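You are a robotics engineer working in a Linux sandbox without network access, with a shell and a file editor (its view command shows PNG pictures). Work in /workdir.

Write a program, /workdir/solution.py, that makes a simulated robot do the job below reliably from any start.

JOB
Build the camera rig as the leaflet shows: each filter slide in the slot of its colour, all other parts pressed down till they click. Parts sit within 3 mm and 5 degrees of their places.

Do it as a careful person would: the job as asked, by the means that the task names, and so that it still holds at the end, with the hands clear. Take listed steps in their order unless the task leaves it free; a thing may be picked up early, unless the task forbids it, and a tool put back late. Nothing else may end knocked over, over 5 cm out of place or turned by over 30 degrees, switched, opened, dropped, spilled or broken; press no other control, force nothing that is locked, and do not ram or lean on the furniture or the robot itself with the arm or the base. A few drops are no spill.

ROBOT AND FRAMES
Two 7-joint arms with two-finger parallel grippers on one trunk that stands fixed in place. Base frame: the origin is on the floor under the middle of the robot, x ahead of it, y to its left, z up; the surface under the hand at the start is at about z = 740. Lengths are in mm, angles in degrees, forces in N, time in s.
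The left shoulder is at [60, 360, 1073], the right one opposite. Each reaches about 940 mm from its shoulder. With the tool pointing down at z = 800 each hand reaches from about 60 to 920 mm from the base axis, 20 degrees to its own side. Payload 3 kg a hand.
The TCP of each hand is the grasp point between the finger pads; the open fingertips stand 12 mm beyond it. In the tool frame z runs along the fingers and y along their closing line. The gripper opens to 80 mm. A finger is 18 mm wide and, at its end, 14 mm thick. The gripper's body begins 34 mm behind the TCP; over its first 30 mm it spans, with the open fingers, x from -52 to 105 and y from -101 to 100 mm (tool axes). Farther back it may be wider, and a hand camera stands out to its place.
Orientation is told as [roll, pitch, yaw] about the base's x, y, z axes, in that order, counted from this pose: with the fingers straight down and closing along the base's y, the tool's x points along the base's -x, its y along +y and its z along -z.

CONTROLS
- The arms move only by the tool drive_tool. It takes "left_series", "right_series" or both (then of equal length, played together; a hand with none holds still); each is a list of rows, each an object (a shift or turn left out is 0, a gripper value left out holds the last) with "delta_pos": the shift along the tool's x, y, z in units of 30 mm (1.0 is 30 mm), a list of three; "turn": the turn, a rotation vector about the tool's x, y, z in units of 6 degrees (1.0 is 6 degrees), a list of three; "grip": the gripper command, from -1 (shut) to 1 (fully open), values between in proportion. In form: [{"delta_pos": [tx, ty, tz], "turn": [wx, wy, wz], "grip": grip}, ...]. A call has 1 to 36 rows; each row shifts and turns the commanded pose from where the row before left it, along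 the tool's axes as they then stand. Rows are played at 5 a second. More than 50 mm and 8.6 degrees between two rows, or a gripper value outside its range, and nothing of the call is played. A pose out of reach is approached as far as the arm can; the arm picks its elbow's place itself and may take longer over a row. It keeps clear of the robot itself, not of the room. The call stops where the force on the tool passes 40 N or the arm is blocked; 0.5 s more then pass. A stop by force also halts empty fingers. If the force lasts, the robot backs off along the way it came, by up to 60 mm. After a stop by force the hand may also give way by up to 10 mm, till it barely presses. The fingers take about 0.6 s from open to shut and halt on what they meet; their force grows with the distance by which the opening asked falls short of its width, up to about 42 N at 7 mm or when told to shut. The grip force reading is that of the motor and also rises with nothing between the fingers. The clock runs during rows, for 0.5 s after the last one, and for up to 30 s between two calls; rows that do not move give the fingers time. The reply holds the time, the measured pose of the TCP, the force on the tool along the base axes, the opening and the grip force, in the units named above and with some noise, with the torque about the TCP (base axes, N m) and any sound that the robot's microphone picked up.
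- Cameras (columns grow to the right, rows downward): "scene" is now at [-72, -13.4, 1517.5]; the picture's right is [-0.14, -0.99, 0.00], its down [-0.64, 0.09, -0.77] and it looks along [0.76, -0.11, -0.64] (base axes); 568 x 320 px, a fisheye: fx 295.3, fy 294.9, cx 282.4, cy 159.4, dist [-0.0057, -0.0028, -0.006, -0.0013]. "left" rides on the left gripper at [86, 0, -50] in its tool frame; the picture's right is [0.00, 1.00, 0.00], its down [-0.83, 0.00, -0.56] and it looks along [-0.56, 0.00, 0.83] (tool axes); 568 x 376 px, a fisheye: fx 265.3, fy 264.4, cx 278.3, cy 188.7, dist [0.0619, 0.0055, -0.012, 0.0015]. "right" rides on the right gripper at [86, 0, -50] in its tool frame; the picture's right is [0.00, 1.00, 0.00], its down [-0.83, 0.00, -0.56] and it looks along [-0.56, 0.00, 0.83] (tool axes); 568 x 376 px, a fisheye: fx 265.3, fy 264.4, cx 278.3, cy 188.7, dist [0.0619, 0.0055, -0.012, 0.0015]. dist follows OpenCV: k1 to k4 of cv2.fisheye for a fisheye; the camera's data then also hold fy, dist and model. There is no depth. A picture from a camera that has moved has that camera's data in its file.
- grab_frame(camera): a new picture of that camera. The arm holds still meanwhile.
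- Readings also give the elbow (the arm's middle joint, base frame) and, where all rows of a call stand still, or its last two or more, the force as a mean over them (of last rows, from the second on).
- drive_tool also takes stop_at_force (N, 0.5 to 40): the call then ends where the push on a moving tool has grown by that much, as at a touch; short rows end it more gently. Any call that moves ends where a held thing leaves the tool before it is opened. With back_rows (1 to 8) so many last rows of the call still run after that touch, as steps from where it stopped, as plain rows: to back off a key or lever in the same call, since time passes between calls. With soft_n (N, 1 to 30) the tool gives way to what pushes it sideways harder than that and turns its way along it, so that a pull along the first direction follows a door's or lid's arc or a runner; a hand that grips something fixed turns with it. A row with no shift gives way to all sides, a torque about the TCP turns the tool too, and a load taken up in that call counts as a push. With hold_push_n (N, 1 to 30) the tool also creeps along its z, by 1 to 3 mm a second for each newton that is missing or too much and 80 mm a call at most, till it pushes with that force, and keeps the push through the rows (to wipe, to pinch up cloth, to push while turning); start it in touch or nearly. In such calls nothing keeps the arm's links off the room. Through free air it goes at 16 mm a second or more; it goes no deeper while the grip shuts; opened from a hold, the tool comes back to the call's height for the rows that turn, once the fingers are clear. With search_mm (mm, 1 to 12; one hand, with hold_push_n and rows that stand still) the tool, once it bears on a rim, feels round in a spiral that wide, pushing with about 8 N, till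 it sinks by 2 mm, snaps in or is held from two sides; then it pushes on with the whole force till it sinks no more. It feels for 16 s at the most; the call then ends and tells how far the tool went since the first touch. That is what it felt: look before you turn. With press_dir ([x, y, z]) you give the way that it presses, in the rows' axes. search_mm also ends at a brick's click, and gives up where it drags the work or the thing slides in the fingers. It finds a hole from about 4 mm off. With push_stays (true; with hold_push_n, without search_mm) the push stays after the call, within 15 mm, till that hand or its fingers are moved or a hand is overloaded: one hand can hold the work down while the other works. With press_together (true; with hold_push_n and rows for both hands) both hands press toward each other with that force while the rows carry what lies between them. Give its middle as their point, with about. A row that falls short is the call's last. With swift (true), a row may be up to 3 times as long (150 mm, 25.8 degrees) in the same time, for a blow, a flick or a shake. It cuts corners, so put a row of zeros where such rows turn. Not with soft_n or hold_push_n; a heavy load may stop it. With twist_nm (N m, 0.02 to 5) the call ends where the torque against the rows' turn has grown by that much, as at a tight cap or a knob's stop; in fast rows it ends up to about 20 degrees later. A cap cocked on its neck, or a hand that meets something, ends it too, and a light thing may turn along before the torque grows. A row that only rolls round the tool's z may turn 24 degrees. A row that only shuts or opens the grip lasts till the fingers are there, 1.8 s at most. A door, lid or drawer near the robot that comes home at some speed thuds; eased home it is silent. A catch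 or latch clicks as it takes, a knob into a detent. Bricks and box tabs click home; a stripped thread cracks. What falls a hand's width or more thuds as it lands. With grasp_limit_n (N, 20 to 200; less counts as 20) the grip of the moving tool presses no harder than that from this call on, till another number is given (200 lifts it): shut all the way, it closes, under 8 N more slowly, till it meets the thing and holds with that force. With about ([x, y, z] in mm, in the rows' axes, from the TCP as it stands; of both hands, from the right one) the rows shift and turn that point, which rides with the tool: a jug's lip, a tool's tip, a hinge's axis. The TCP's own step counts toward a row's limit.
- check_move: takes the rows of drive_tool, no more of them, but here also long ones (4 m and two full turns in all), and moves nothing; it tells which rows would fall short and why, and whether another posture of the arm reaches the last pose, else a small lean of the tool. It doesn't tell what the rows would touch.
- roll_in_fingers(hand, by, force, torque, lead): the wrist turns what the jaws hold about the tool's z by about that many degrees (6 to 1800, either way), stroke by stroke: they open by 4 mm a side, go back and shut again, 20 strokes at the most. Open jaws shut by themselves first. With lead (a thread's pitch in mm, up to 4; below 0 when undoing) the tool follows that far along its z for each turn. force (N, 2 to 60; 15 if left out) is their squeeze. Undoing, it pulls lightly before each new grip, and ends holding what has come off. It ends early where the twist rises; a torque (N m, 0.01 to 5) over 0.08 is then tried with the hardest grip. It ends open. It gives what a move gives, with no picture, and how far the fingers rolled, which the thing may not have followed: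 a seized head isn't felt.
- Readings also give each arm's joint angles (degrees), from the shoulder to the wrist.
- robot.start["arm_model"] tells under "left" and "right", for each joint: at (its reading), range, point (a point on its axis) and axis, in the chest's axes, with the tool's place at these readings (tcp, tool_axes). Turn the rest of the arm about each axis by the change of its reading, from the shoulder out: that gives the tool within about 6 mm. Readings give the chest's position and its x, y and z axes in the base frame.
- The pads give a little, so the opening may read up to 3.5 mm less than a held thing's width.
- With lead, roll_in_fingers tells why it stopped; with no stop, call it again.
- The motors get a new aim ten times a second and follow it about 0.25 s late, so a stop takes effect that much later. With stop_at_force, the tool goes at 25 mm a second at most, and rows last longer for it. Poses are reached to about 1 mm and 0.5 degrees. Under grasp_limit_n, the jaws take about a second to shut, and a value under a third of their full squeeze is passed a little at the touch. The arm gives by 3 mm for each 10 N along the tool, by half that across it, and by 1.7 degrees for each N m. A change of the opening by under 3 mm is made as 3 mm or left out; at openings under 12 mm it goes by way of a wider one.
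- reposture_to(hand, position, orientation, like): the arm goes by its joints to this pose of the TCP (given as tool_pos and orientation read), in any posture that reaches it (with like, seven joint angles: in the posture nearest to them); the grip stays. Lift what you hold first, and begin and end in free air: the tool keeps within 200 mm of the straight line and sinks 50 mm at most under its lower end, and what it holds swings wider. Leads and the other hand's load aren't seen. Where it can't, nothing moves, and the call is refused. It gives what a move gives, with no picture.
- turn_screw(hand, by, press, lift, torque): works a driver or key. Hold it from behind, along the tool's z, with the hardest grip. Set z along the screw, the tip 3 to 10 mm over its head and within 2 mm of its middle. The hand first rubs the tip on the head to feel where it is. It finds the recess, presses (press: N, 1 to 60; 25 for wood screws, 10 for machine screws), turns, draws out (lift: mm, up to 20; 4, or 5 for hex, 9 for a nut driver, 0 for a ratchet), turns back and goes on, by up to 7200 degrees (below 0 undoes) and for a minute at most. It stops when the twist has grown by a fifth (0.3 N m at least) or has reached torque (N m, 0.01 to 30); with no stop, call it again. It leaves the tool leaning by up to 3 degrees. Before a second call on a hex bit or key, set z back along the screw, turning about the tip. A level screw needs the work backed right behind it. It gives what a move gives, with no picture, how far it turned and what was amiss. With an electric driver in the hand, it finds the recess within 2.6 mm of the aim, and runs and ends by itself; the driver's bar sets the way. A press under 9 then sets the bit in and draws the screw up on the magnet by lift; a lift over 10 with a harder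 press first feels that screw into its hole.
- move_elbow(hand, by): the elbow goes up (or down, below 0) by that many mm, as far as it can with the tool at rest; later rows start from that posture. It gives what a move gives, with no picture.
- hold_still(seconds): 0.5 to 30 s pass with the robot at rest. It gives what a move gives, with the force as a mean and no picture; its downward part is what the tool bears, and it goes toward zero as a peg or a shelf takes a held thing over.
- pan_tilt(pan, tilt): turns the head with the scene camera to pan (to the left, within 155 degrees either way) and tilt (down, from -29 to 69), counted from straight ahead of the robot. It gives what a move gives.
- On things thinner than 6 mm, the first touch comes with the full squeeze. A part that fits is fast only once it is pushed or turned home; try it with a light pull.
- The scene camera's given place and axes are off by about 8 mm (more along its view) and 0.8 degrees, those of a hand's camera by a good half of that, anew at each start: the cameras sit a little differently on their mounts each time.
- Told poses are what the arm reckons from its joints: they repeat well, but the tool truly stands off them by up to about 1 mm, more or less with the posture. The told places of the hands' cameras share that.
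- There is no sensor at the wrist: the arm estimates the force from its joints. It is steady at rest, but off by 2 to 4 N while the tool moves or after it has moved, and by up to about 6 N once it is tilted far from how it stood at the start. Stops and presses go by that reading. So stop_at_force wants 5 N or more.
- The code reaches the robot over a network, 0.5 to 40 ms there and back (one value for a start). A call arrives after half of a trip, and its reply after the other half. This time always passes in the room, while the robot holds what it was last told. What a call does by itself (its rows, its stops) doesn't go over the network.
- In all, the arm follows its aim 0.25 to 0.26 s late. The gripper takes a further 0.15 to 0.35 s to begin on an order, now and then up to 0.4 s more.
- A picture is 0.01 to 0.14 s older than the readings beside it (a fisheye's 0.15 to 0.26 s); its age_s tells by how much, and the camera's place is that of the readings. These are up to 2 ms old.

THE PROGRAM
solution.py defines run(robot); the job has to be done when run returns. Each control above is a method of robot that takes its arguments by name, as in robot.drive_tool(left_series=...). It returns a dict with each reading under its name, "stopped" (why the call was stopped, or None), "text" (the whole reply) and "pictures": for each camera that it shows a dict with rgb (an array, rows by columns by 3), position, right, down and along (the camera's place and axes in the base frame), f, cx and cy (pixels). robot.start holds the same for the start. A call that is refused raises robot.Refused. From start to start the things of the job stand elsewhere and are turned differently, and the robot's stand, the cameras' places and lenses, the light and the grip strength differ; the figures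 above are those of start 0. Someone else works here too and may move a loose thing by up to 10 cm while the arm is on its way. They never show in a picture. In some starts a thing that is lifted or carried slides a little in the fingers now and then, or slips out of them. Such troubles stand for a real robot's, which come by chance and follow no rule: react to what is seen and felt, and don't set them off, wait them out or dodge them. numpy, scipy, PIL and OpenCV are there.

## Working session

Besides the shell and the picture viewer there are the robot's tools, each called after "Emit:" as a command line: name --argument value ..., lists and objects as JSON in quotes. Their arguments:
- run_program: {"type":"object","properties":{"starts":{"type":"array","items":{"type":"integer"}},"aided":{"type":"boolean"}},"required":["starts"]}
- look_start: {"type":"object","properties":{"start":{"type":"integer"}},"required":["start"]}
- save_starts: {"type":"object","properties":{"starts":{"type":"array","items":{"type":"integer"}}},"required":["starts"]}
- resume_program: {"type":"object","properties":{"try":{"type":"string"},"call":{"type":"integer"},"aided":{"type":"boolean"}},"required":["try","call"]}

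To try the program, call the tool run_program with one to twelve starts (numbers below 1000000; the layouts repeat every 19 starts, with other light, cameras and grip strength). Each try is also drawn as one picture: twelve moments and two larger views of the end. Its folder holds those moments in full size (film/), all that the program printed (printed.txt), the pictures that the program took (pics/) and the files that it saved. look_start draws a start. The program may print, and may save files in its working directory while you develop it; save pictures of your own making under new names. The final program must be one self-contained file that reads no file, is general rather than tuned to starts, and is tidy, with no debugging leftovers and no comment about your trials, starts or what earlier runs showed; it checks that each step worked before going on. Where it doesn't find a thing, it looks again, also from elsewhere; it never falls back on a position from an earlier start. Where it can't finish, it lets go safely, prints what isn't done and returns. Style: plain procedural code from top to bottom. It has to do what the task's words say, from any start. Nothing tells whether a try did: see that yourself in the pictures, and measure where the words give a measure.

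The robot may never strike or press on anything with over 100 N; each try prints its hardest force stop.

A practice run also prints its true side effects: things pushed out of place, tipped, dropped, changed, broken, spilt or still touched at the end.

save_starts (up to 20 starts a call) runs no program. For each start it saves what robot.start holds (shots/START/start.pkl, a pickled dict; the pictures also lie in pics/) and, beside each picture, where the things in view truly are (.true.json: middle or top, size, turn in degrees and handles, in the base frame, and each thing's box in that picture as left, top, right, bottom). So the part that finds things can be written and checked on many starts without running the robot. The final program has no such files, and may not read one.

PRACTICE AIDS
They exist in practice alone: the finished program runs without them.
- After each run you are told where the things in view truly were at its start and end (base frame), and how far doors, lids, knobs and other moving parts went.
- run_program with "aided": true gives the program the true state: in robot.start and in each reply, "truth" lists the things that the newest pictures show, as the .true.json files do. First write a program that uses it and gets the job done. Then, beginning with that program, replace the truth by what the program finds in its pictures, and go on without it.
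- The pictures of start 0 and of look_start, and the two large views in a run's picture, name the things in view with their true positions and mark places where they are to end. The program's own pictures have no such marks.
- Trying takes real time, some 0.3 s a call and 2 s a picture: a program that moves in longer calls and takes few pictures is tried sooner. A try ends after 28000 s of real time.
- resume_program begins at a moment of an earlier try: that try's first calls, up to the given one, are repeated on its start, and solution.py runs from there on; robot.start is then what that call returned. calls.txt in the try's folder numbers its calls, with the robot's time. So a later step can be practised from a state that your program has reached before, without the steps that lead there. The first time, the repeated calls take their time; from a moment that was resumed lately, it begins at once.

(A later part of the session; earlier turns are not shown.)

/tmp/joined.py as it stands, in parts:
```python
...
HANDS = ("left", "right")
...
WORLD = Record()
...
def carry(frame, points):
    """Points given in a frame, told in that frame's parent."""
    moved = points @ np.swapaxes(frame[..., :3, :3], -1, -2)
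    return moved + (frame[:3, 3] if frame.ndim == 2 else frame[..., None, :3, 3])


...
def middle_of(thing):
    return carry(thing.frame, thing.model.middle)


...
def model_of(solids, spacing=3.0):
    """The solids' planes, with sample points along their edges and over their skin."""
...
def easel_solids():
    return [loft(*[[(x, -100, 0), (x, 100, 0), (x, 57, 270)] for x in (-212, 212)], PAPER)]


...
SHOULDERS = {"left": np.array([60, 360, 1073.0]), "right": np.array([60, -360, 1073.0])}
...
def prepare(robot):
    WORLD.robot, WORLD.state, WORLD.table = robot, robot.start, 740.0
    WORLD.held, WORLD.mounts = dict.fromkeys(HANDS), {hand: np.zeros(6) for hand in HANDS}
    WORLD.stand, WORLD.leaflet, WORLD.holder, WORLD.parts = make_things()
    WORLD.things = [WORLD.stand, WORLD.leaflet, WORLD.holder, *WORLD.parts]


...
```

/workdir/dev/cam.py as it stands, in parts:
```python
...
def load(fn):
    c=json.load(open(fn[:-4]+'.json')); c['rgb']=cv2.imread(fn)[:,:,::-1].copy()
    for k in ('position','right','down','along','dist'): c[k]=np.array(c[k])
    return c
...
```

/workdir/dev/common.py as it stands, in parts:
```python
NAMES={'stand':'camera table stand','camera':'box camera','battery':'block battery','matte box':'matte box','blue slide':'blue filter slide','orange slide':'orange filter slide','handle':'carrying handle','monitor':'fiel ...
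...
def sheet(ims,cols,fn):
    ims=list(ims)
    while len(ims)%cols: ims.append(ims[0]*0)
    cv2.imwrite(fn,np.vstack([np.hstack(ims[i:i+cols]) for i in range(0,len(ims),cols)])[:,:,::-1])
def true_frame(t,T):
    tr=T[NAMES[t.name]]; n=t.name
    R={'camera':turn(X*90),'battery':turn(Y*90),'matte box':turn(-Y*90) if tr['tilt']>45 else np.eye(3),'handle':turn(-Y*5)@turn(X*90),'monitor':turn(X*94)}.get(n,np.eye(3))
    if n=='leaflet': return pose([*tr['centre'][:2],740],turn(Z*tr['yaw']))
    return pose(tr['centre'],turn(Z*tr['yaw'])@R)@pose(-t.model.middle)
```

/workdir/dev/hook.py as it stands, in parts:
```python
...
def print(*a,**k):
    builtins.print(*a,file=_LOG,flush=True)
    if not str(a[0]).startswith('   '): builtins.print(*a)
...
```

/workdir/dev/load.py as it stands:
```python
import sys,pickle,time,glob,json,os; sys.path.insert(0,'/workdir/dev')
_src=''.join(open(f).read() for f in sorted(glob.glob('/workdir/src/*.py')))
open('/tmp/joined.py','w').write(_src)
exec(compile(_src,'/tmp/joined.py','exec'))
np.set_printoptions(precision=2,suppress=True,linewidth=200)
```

View /workdir/dev/leafA.jpg

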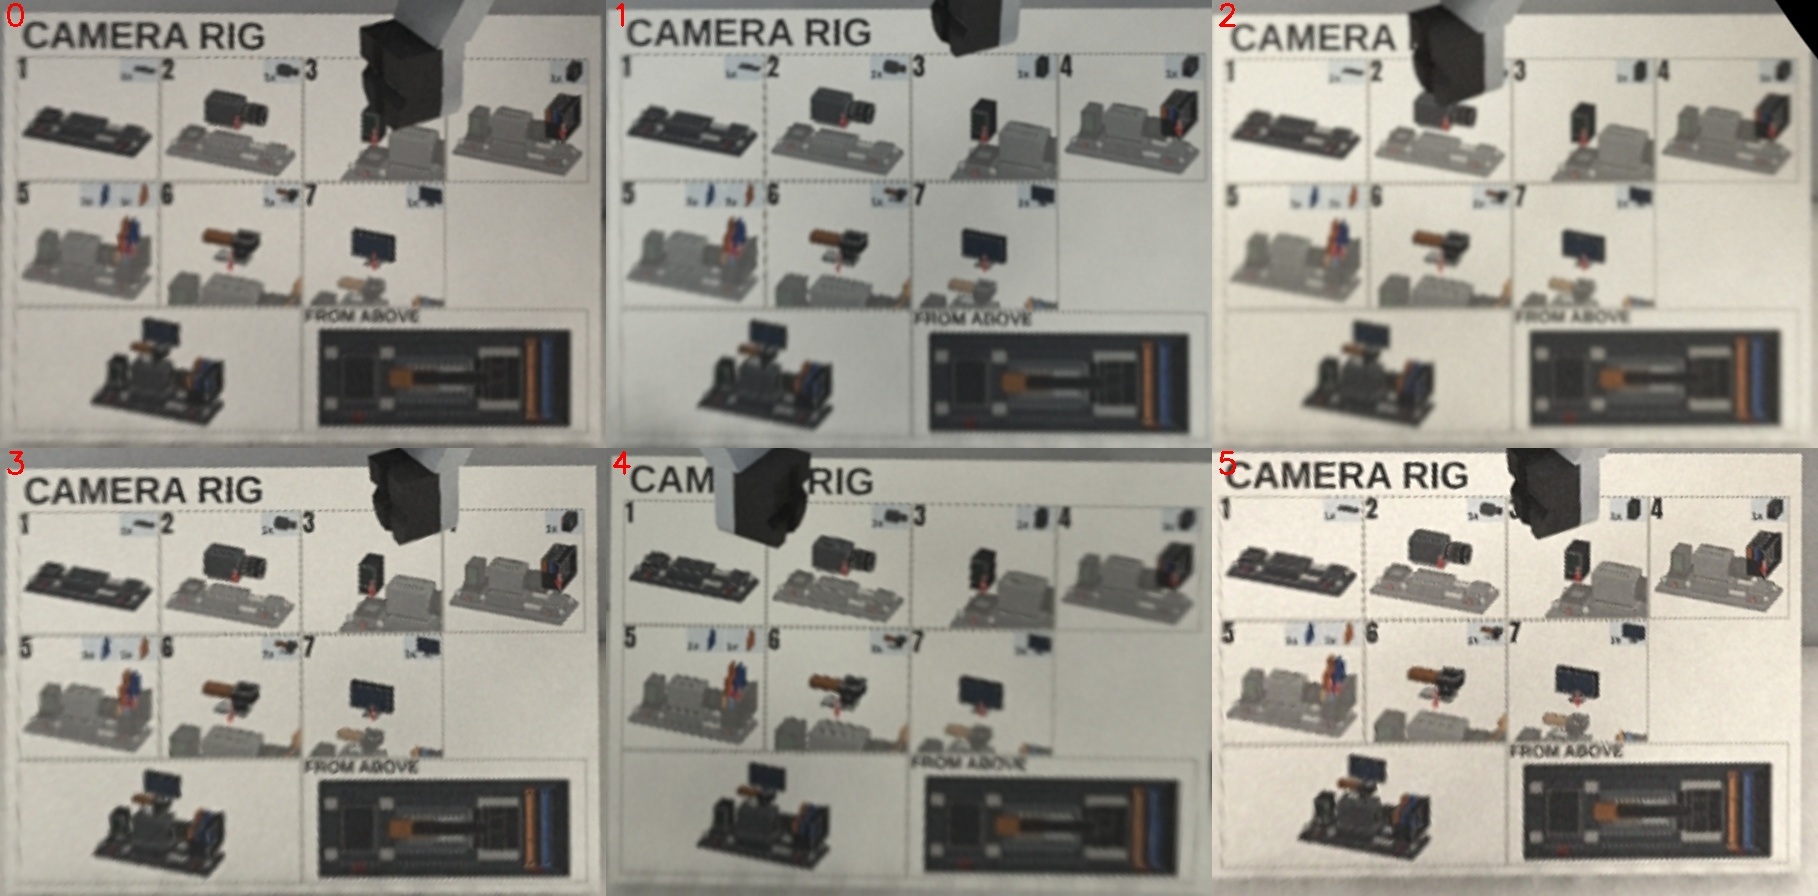

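View /workdir/dev/leafB.jpg

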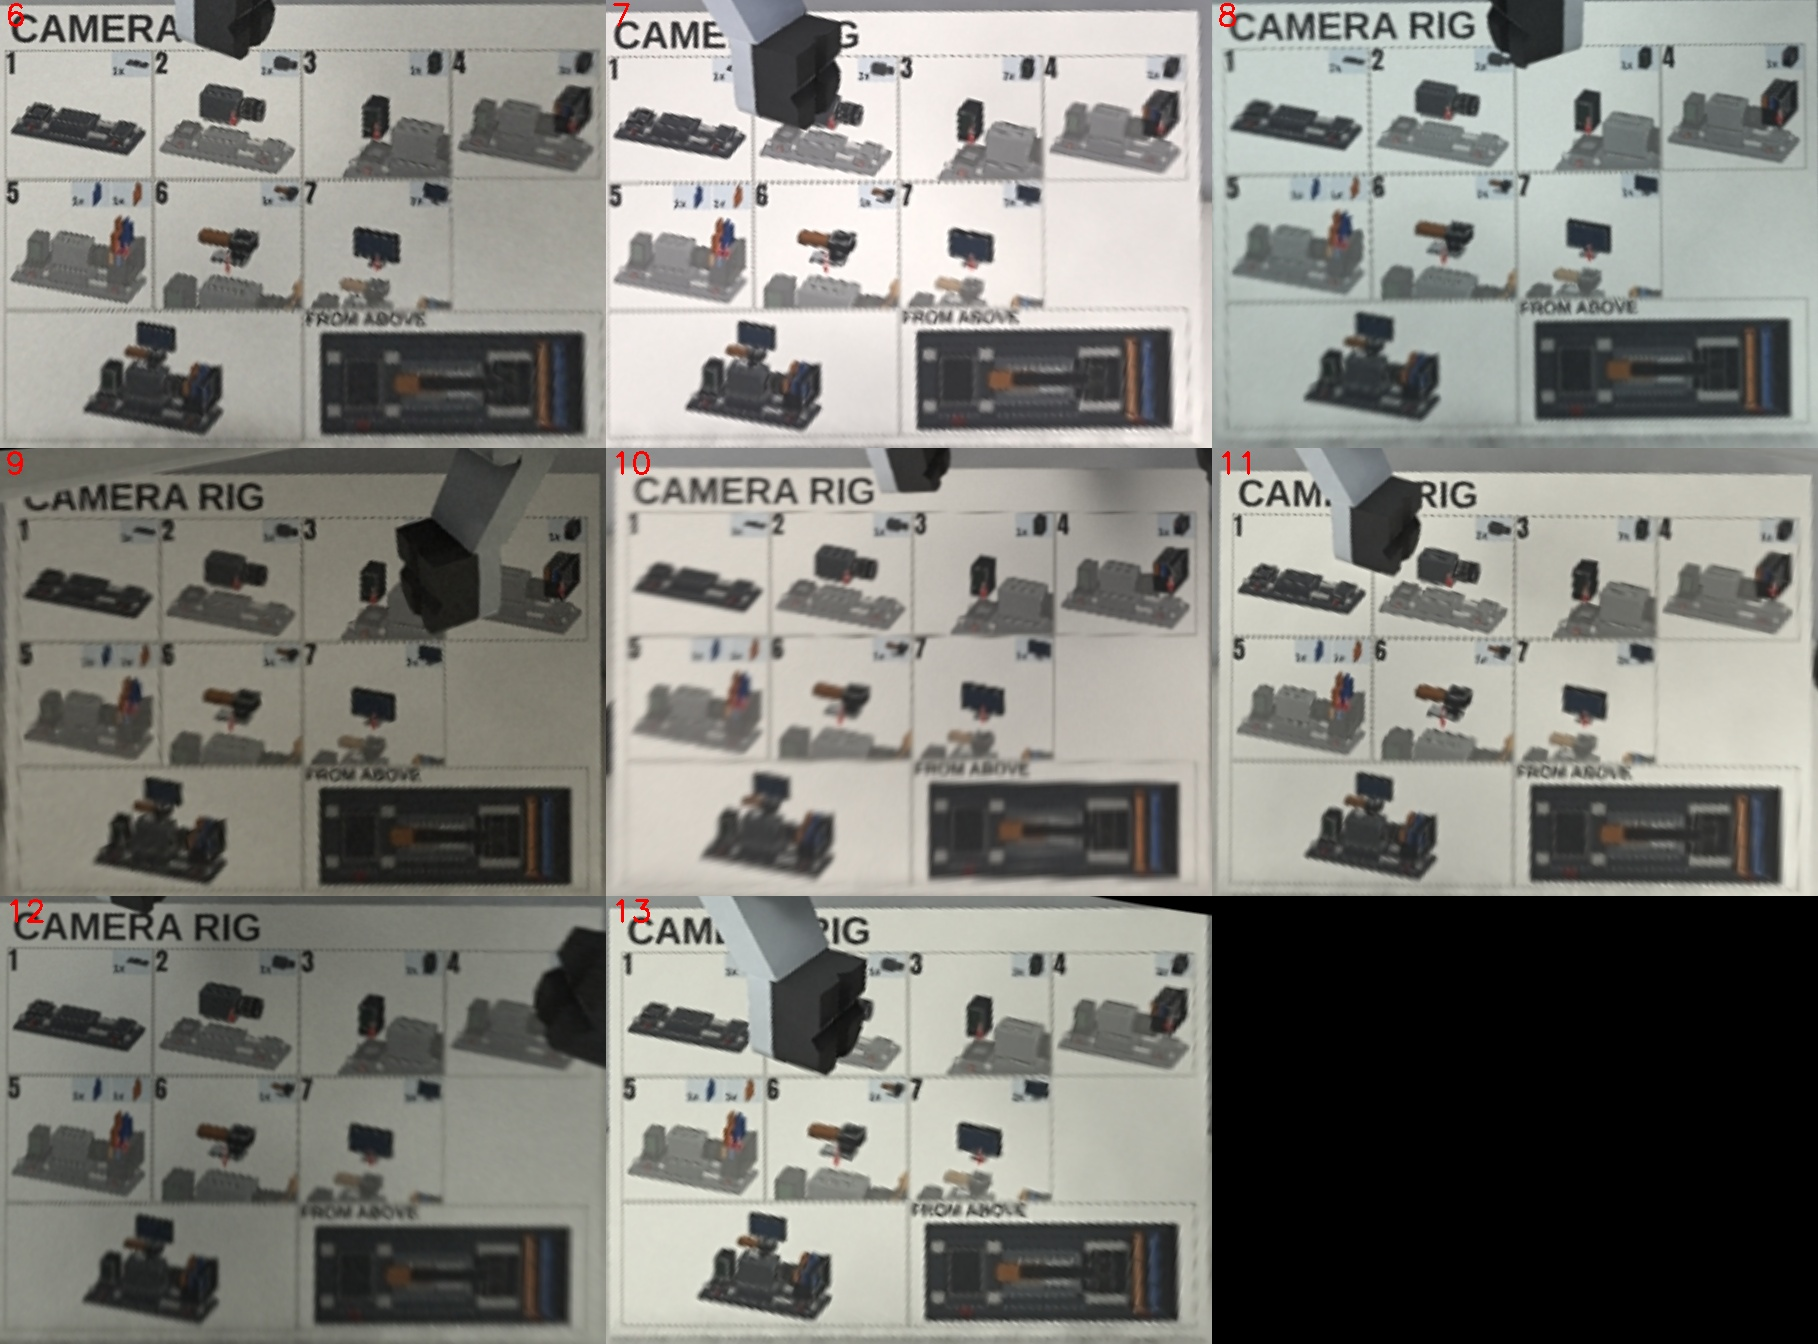

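View /workdir/dev/matte.jpg

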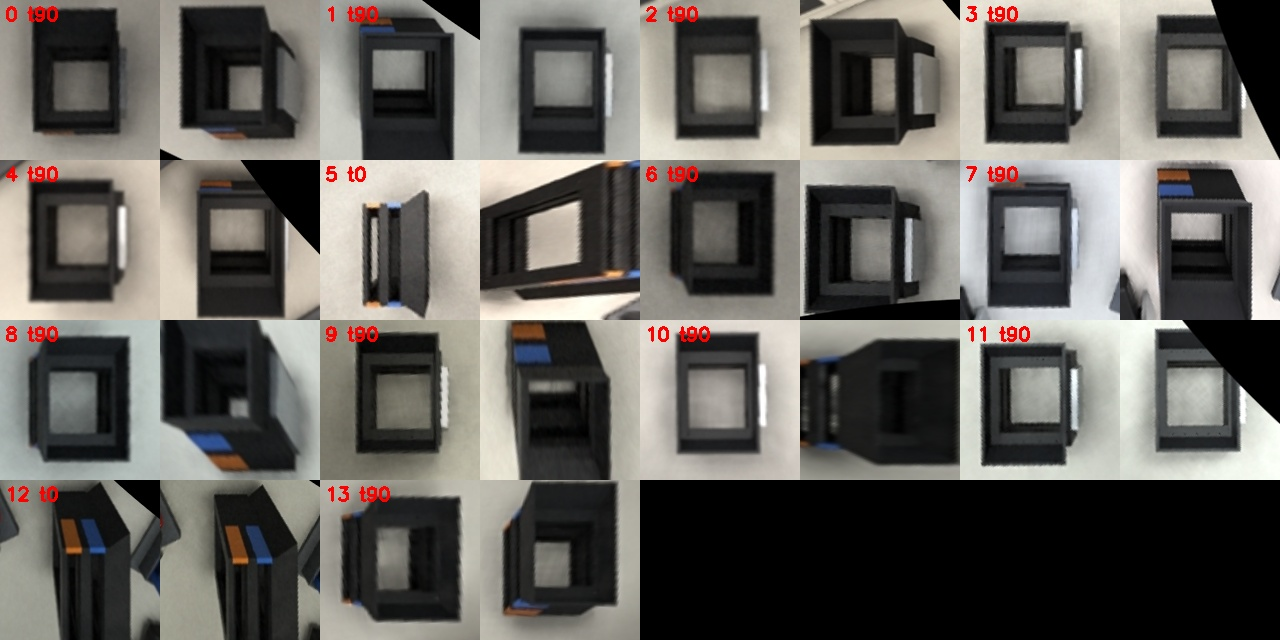

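```bash
cd /workdir && export OMP_NUM_THREADS=1 OPENBLAS_NUM_THREADS=1 && cat > dev/lay.py <<'E'
exec(open('/workdir/dev/load.py').read()); exec(open('/workdir/dev/common.py').read())
def layout(s):
    T={}
    for c in ['scene','left','right']:
        for t in json.load(open(f'shots/{s}/pics/000_{c}.true.json'))['things']: T[t['name']]=t
    for f in glob.glob(f'runs/00[89]_start{s}/log.pkl'): T.update({t['name']:t for l in pickle.load(open(f,'rb')) for t in l[3]})
    prepare(Record(start=pickle.load(open(f'shots/{s}/start.pkl','rb'))))
    WORLD.outline=np.array([[-1,0,300],[1,0,-1000],[0,1,-520],[0,-1,-700.]])
    for t in WORLD.things: t.frame=true_frame(t,T) if NAMES[t.name] in T else None
    WORLD.leaflet.model=model_of(easel_solids(),8)
    return T
E
cat > dev/tmap.py <<'E'
exec(open('/workdir/dev/lay.py').read())
ims=[]
for s in range(19):
    T=layout(s); im=np.full((300,400,3),255,np.uint8)
    px=lambda p:(np.c_[180-p[:,1]/3.6,(1200-p[:,0])/3.6]).astype(np.int32)
    for h in HANDS: cv2.circle(im,tuple(px(SHOULDERS[h][None])[0]),int(820/3.6),(255,150,150),1)
    for t in WORLD.things:
        if t.frame is None: continue
        for so in t.model.solids:
            cv2.fillConvexPoly(im,cv2.convexHull(px(carry(t.frame,so.corners))),tuple(float(c) for c in np.array(so.colour)*200))
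        if t.seat is not None and not t.slide: cv2.putText(im,t.name[:3],tuple(px(middle_of(t)[None])[0]+[8,-8]),0,.4,(0,0,200),1)
    cv2.putText(im,str(s),(5,25),0,1,(255,0,0),2); cv2.rectangle(im,(0,0),(399,299),(0,0,0),1); ims.append(im)
    print(s,[t.name for t in WORLD.things if t.frame is None],[(t.name,int(min(np.linalg.norm((middle_of(t)-SHOULDERS[h])[:2]) for h in HANDS))) for t in WORLD.parts if t.frame is not None and min(np.linalg.norm((middle_of(t)-SHOULDERS[h])[:2]) for h in HANDS)>760])
sheet(ims,5,'dev/maps.png')
E
python3 dev/tmap.py
```

```text
0 [] [('matte box', 768), ('handle', 761)]
1 [] []
2 [] [('battery', 788)]
3 [] []
4 [] [('monitor', 823)]
5 [] []
6 [] []
7 [] [('handle', 760)]
8 [] []
9 [] [('handle', 878)]
10 [] [('battery', 821)]
11 [] []
12 [] [('battery', 776)]
13 [] [('matte box', 897), ('handle', 784), ('monitor', 851)]
14 [] [('battery', 768)]
15 ['leaflet'] []
16 ['leaflet'] [('handle', 787)]
17 ['holder'] []
18 [] []
```

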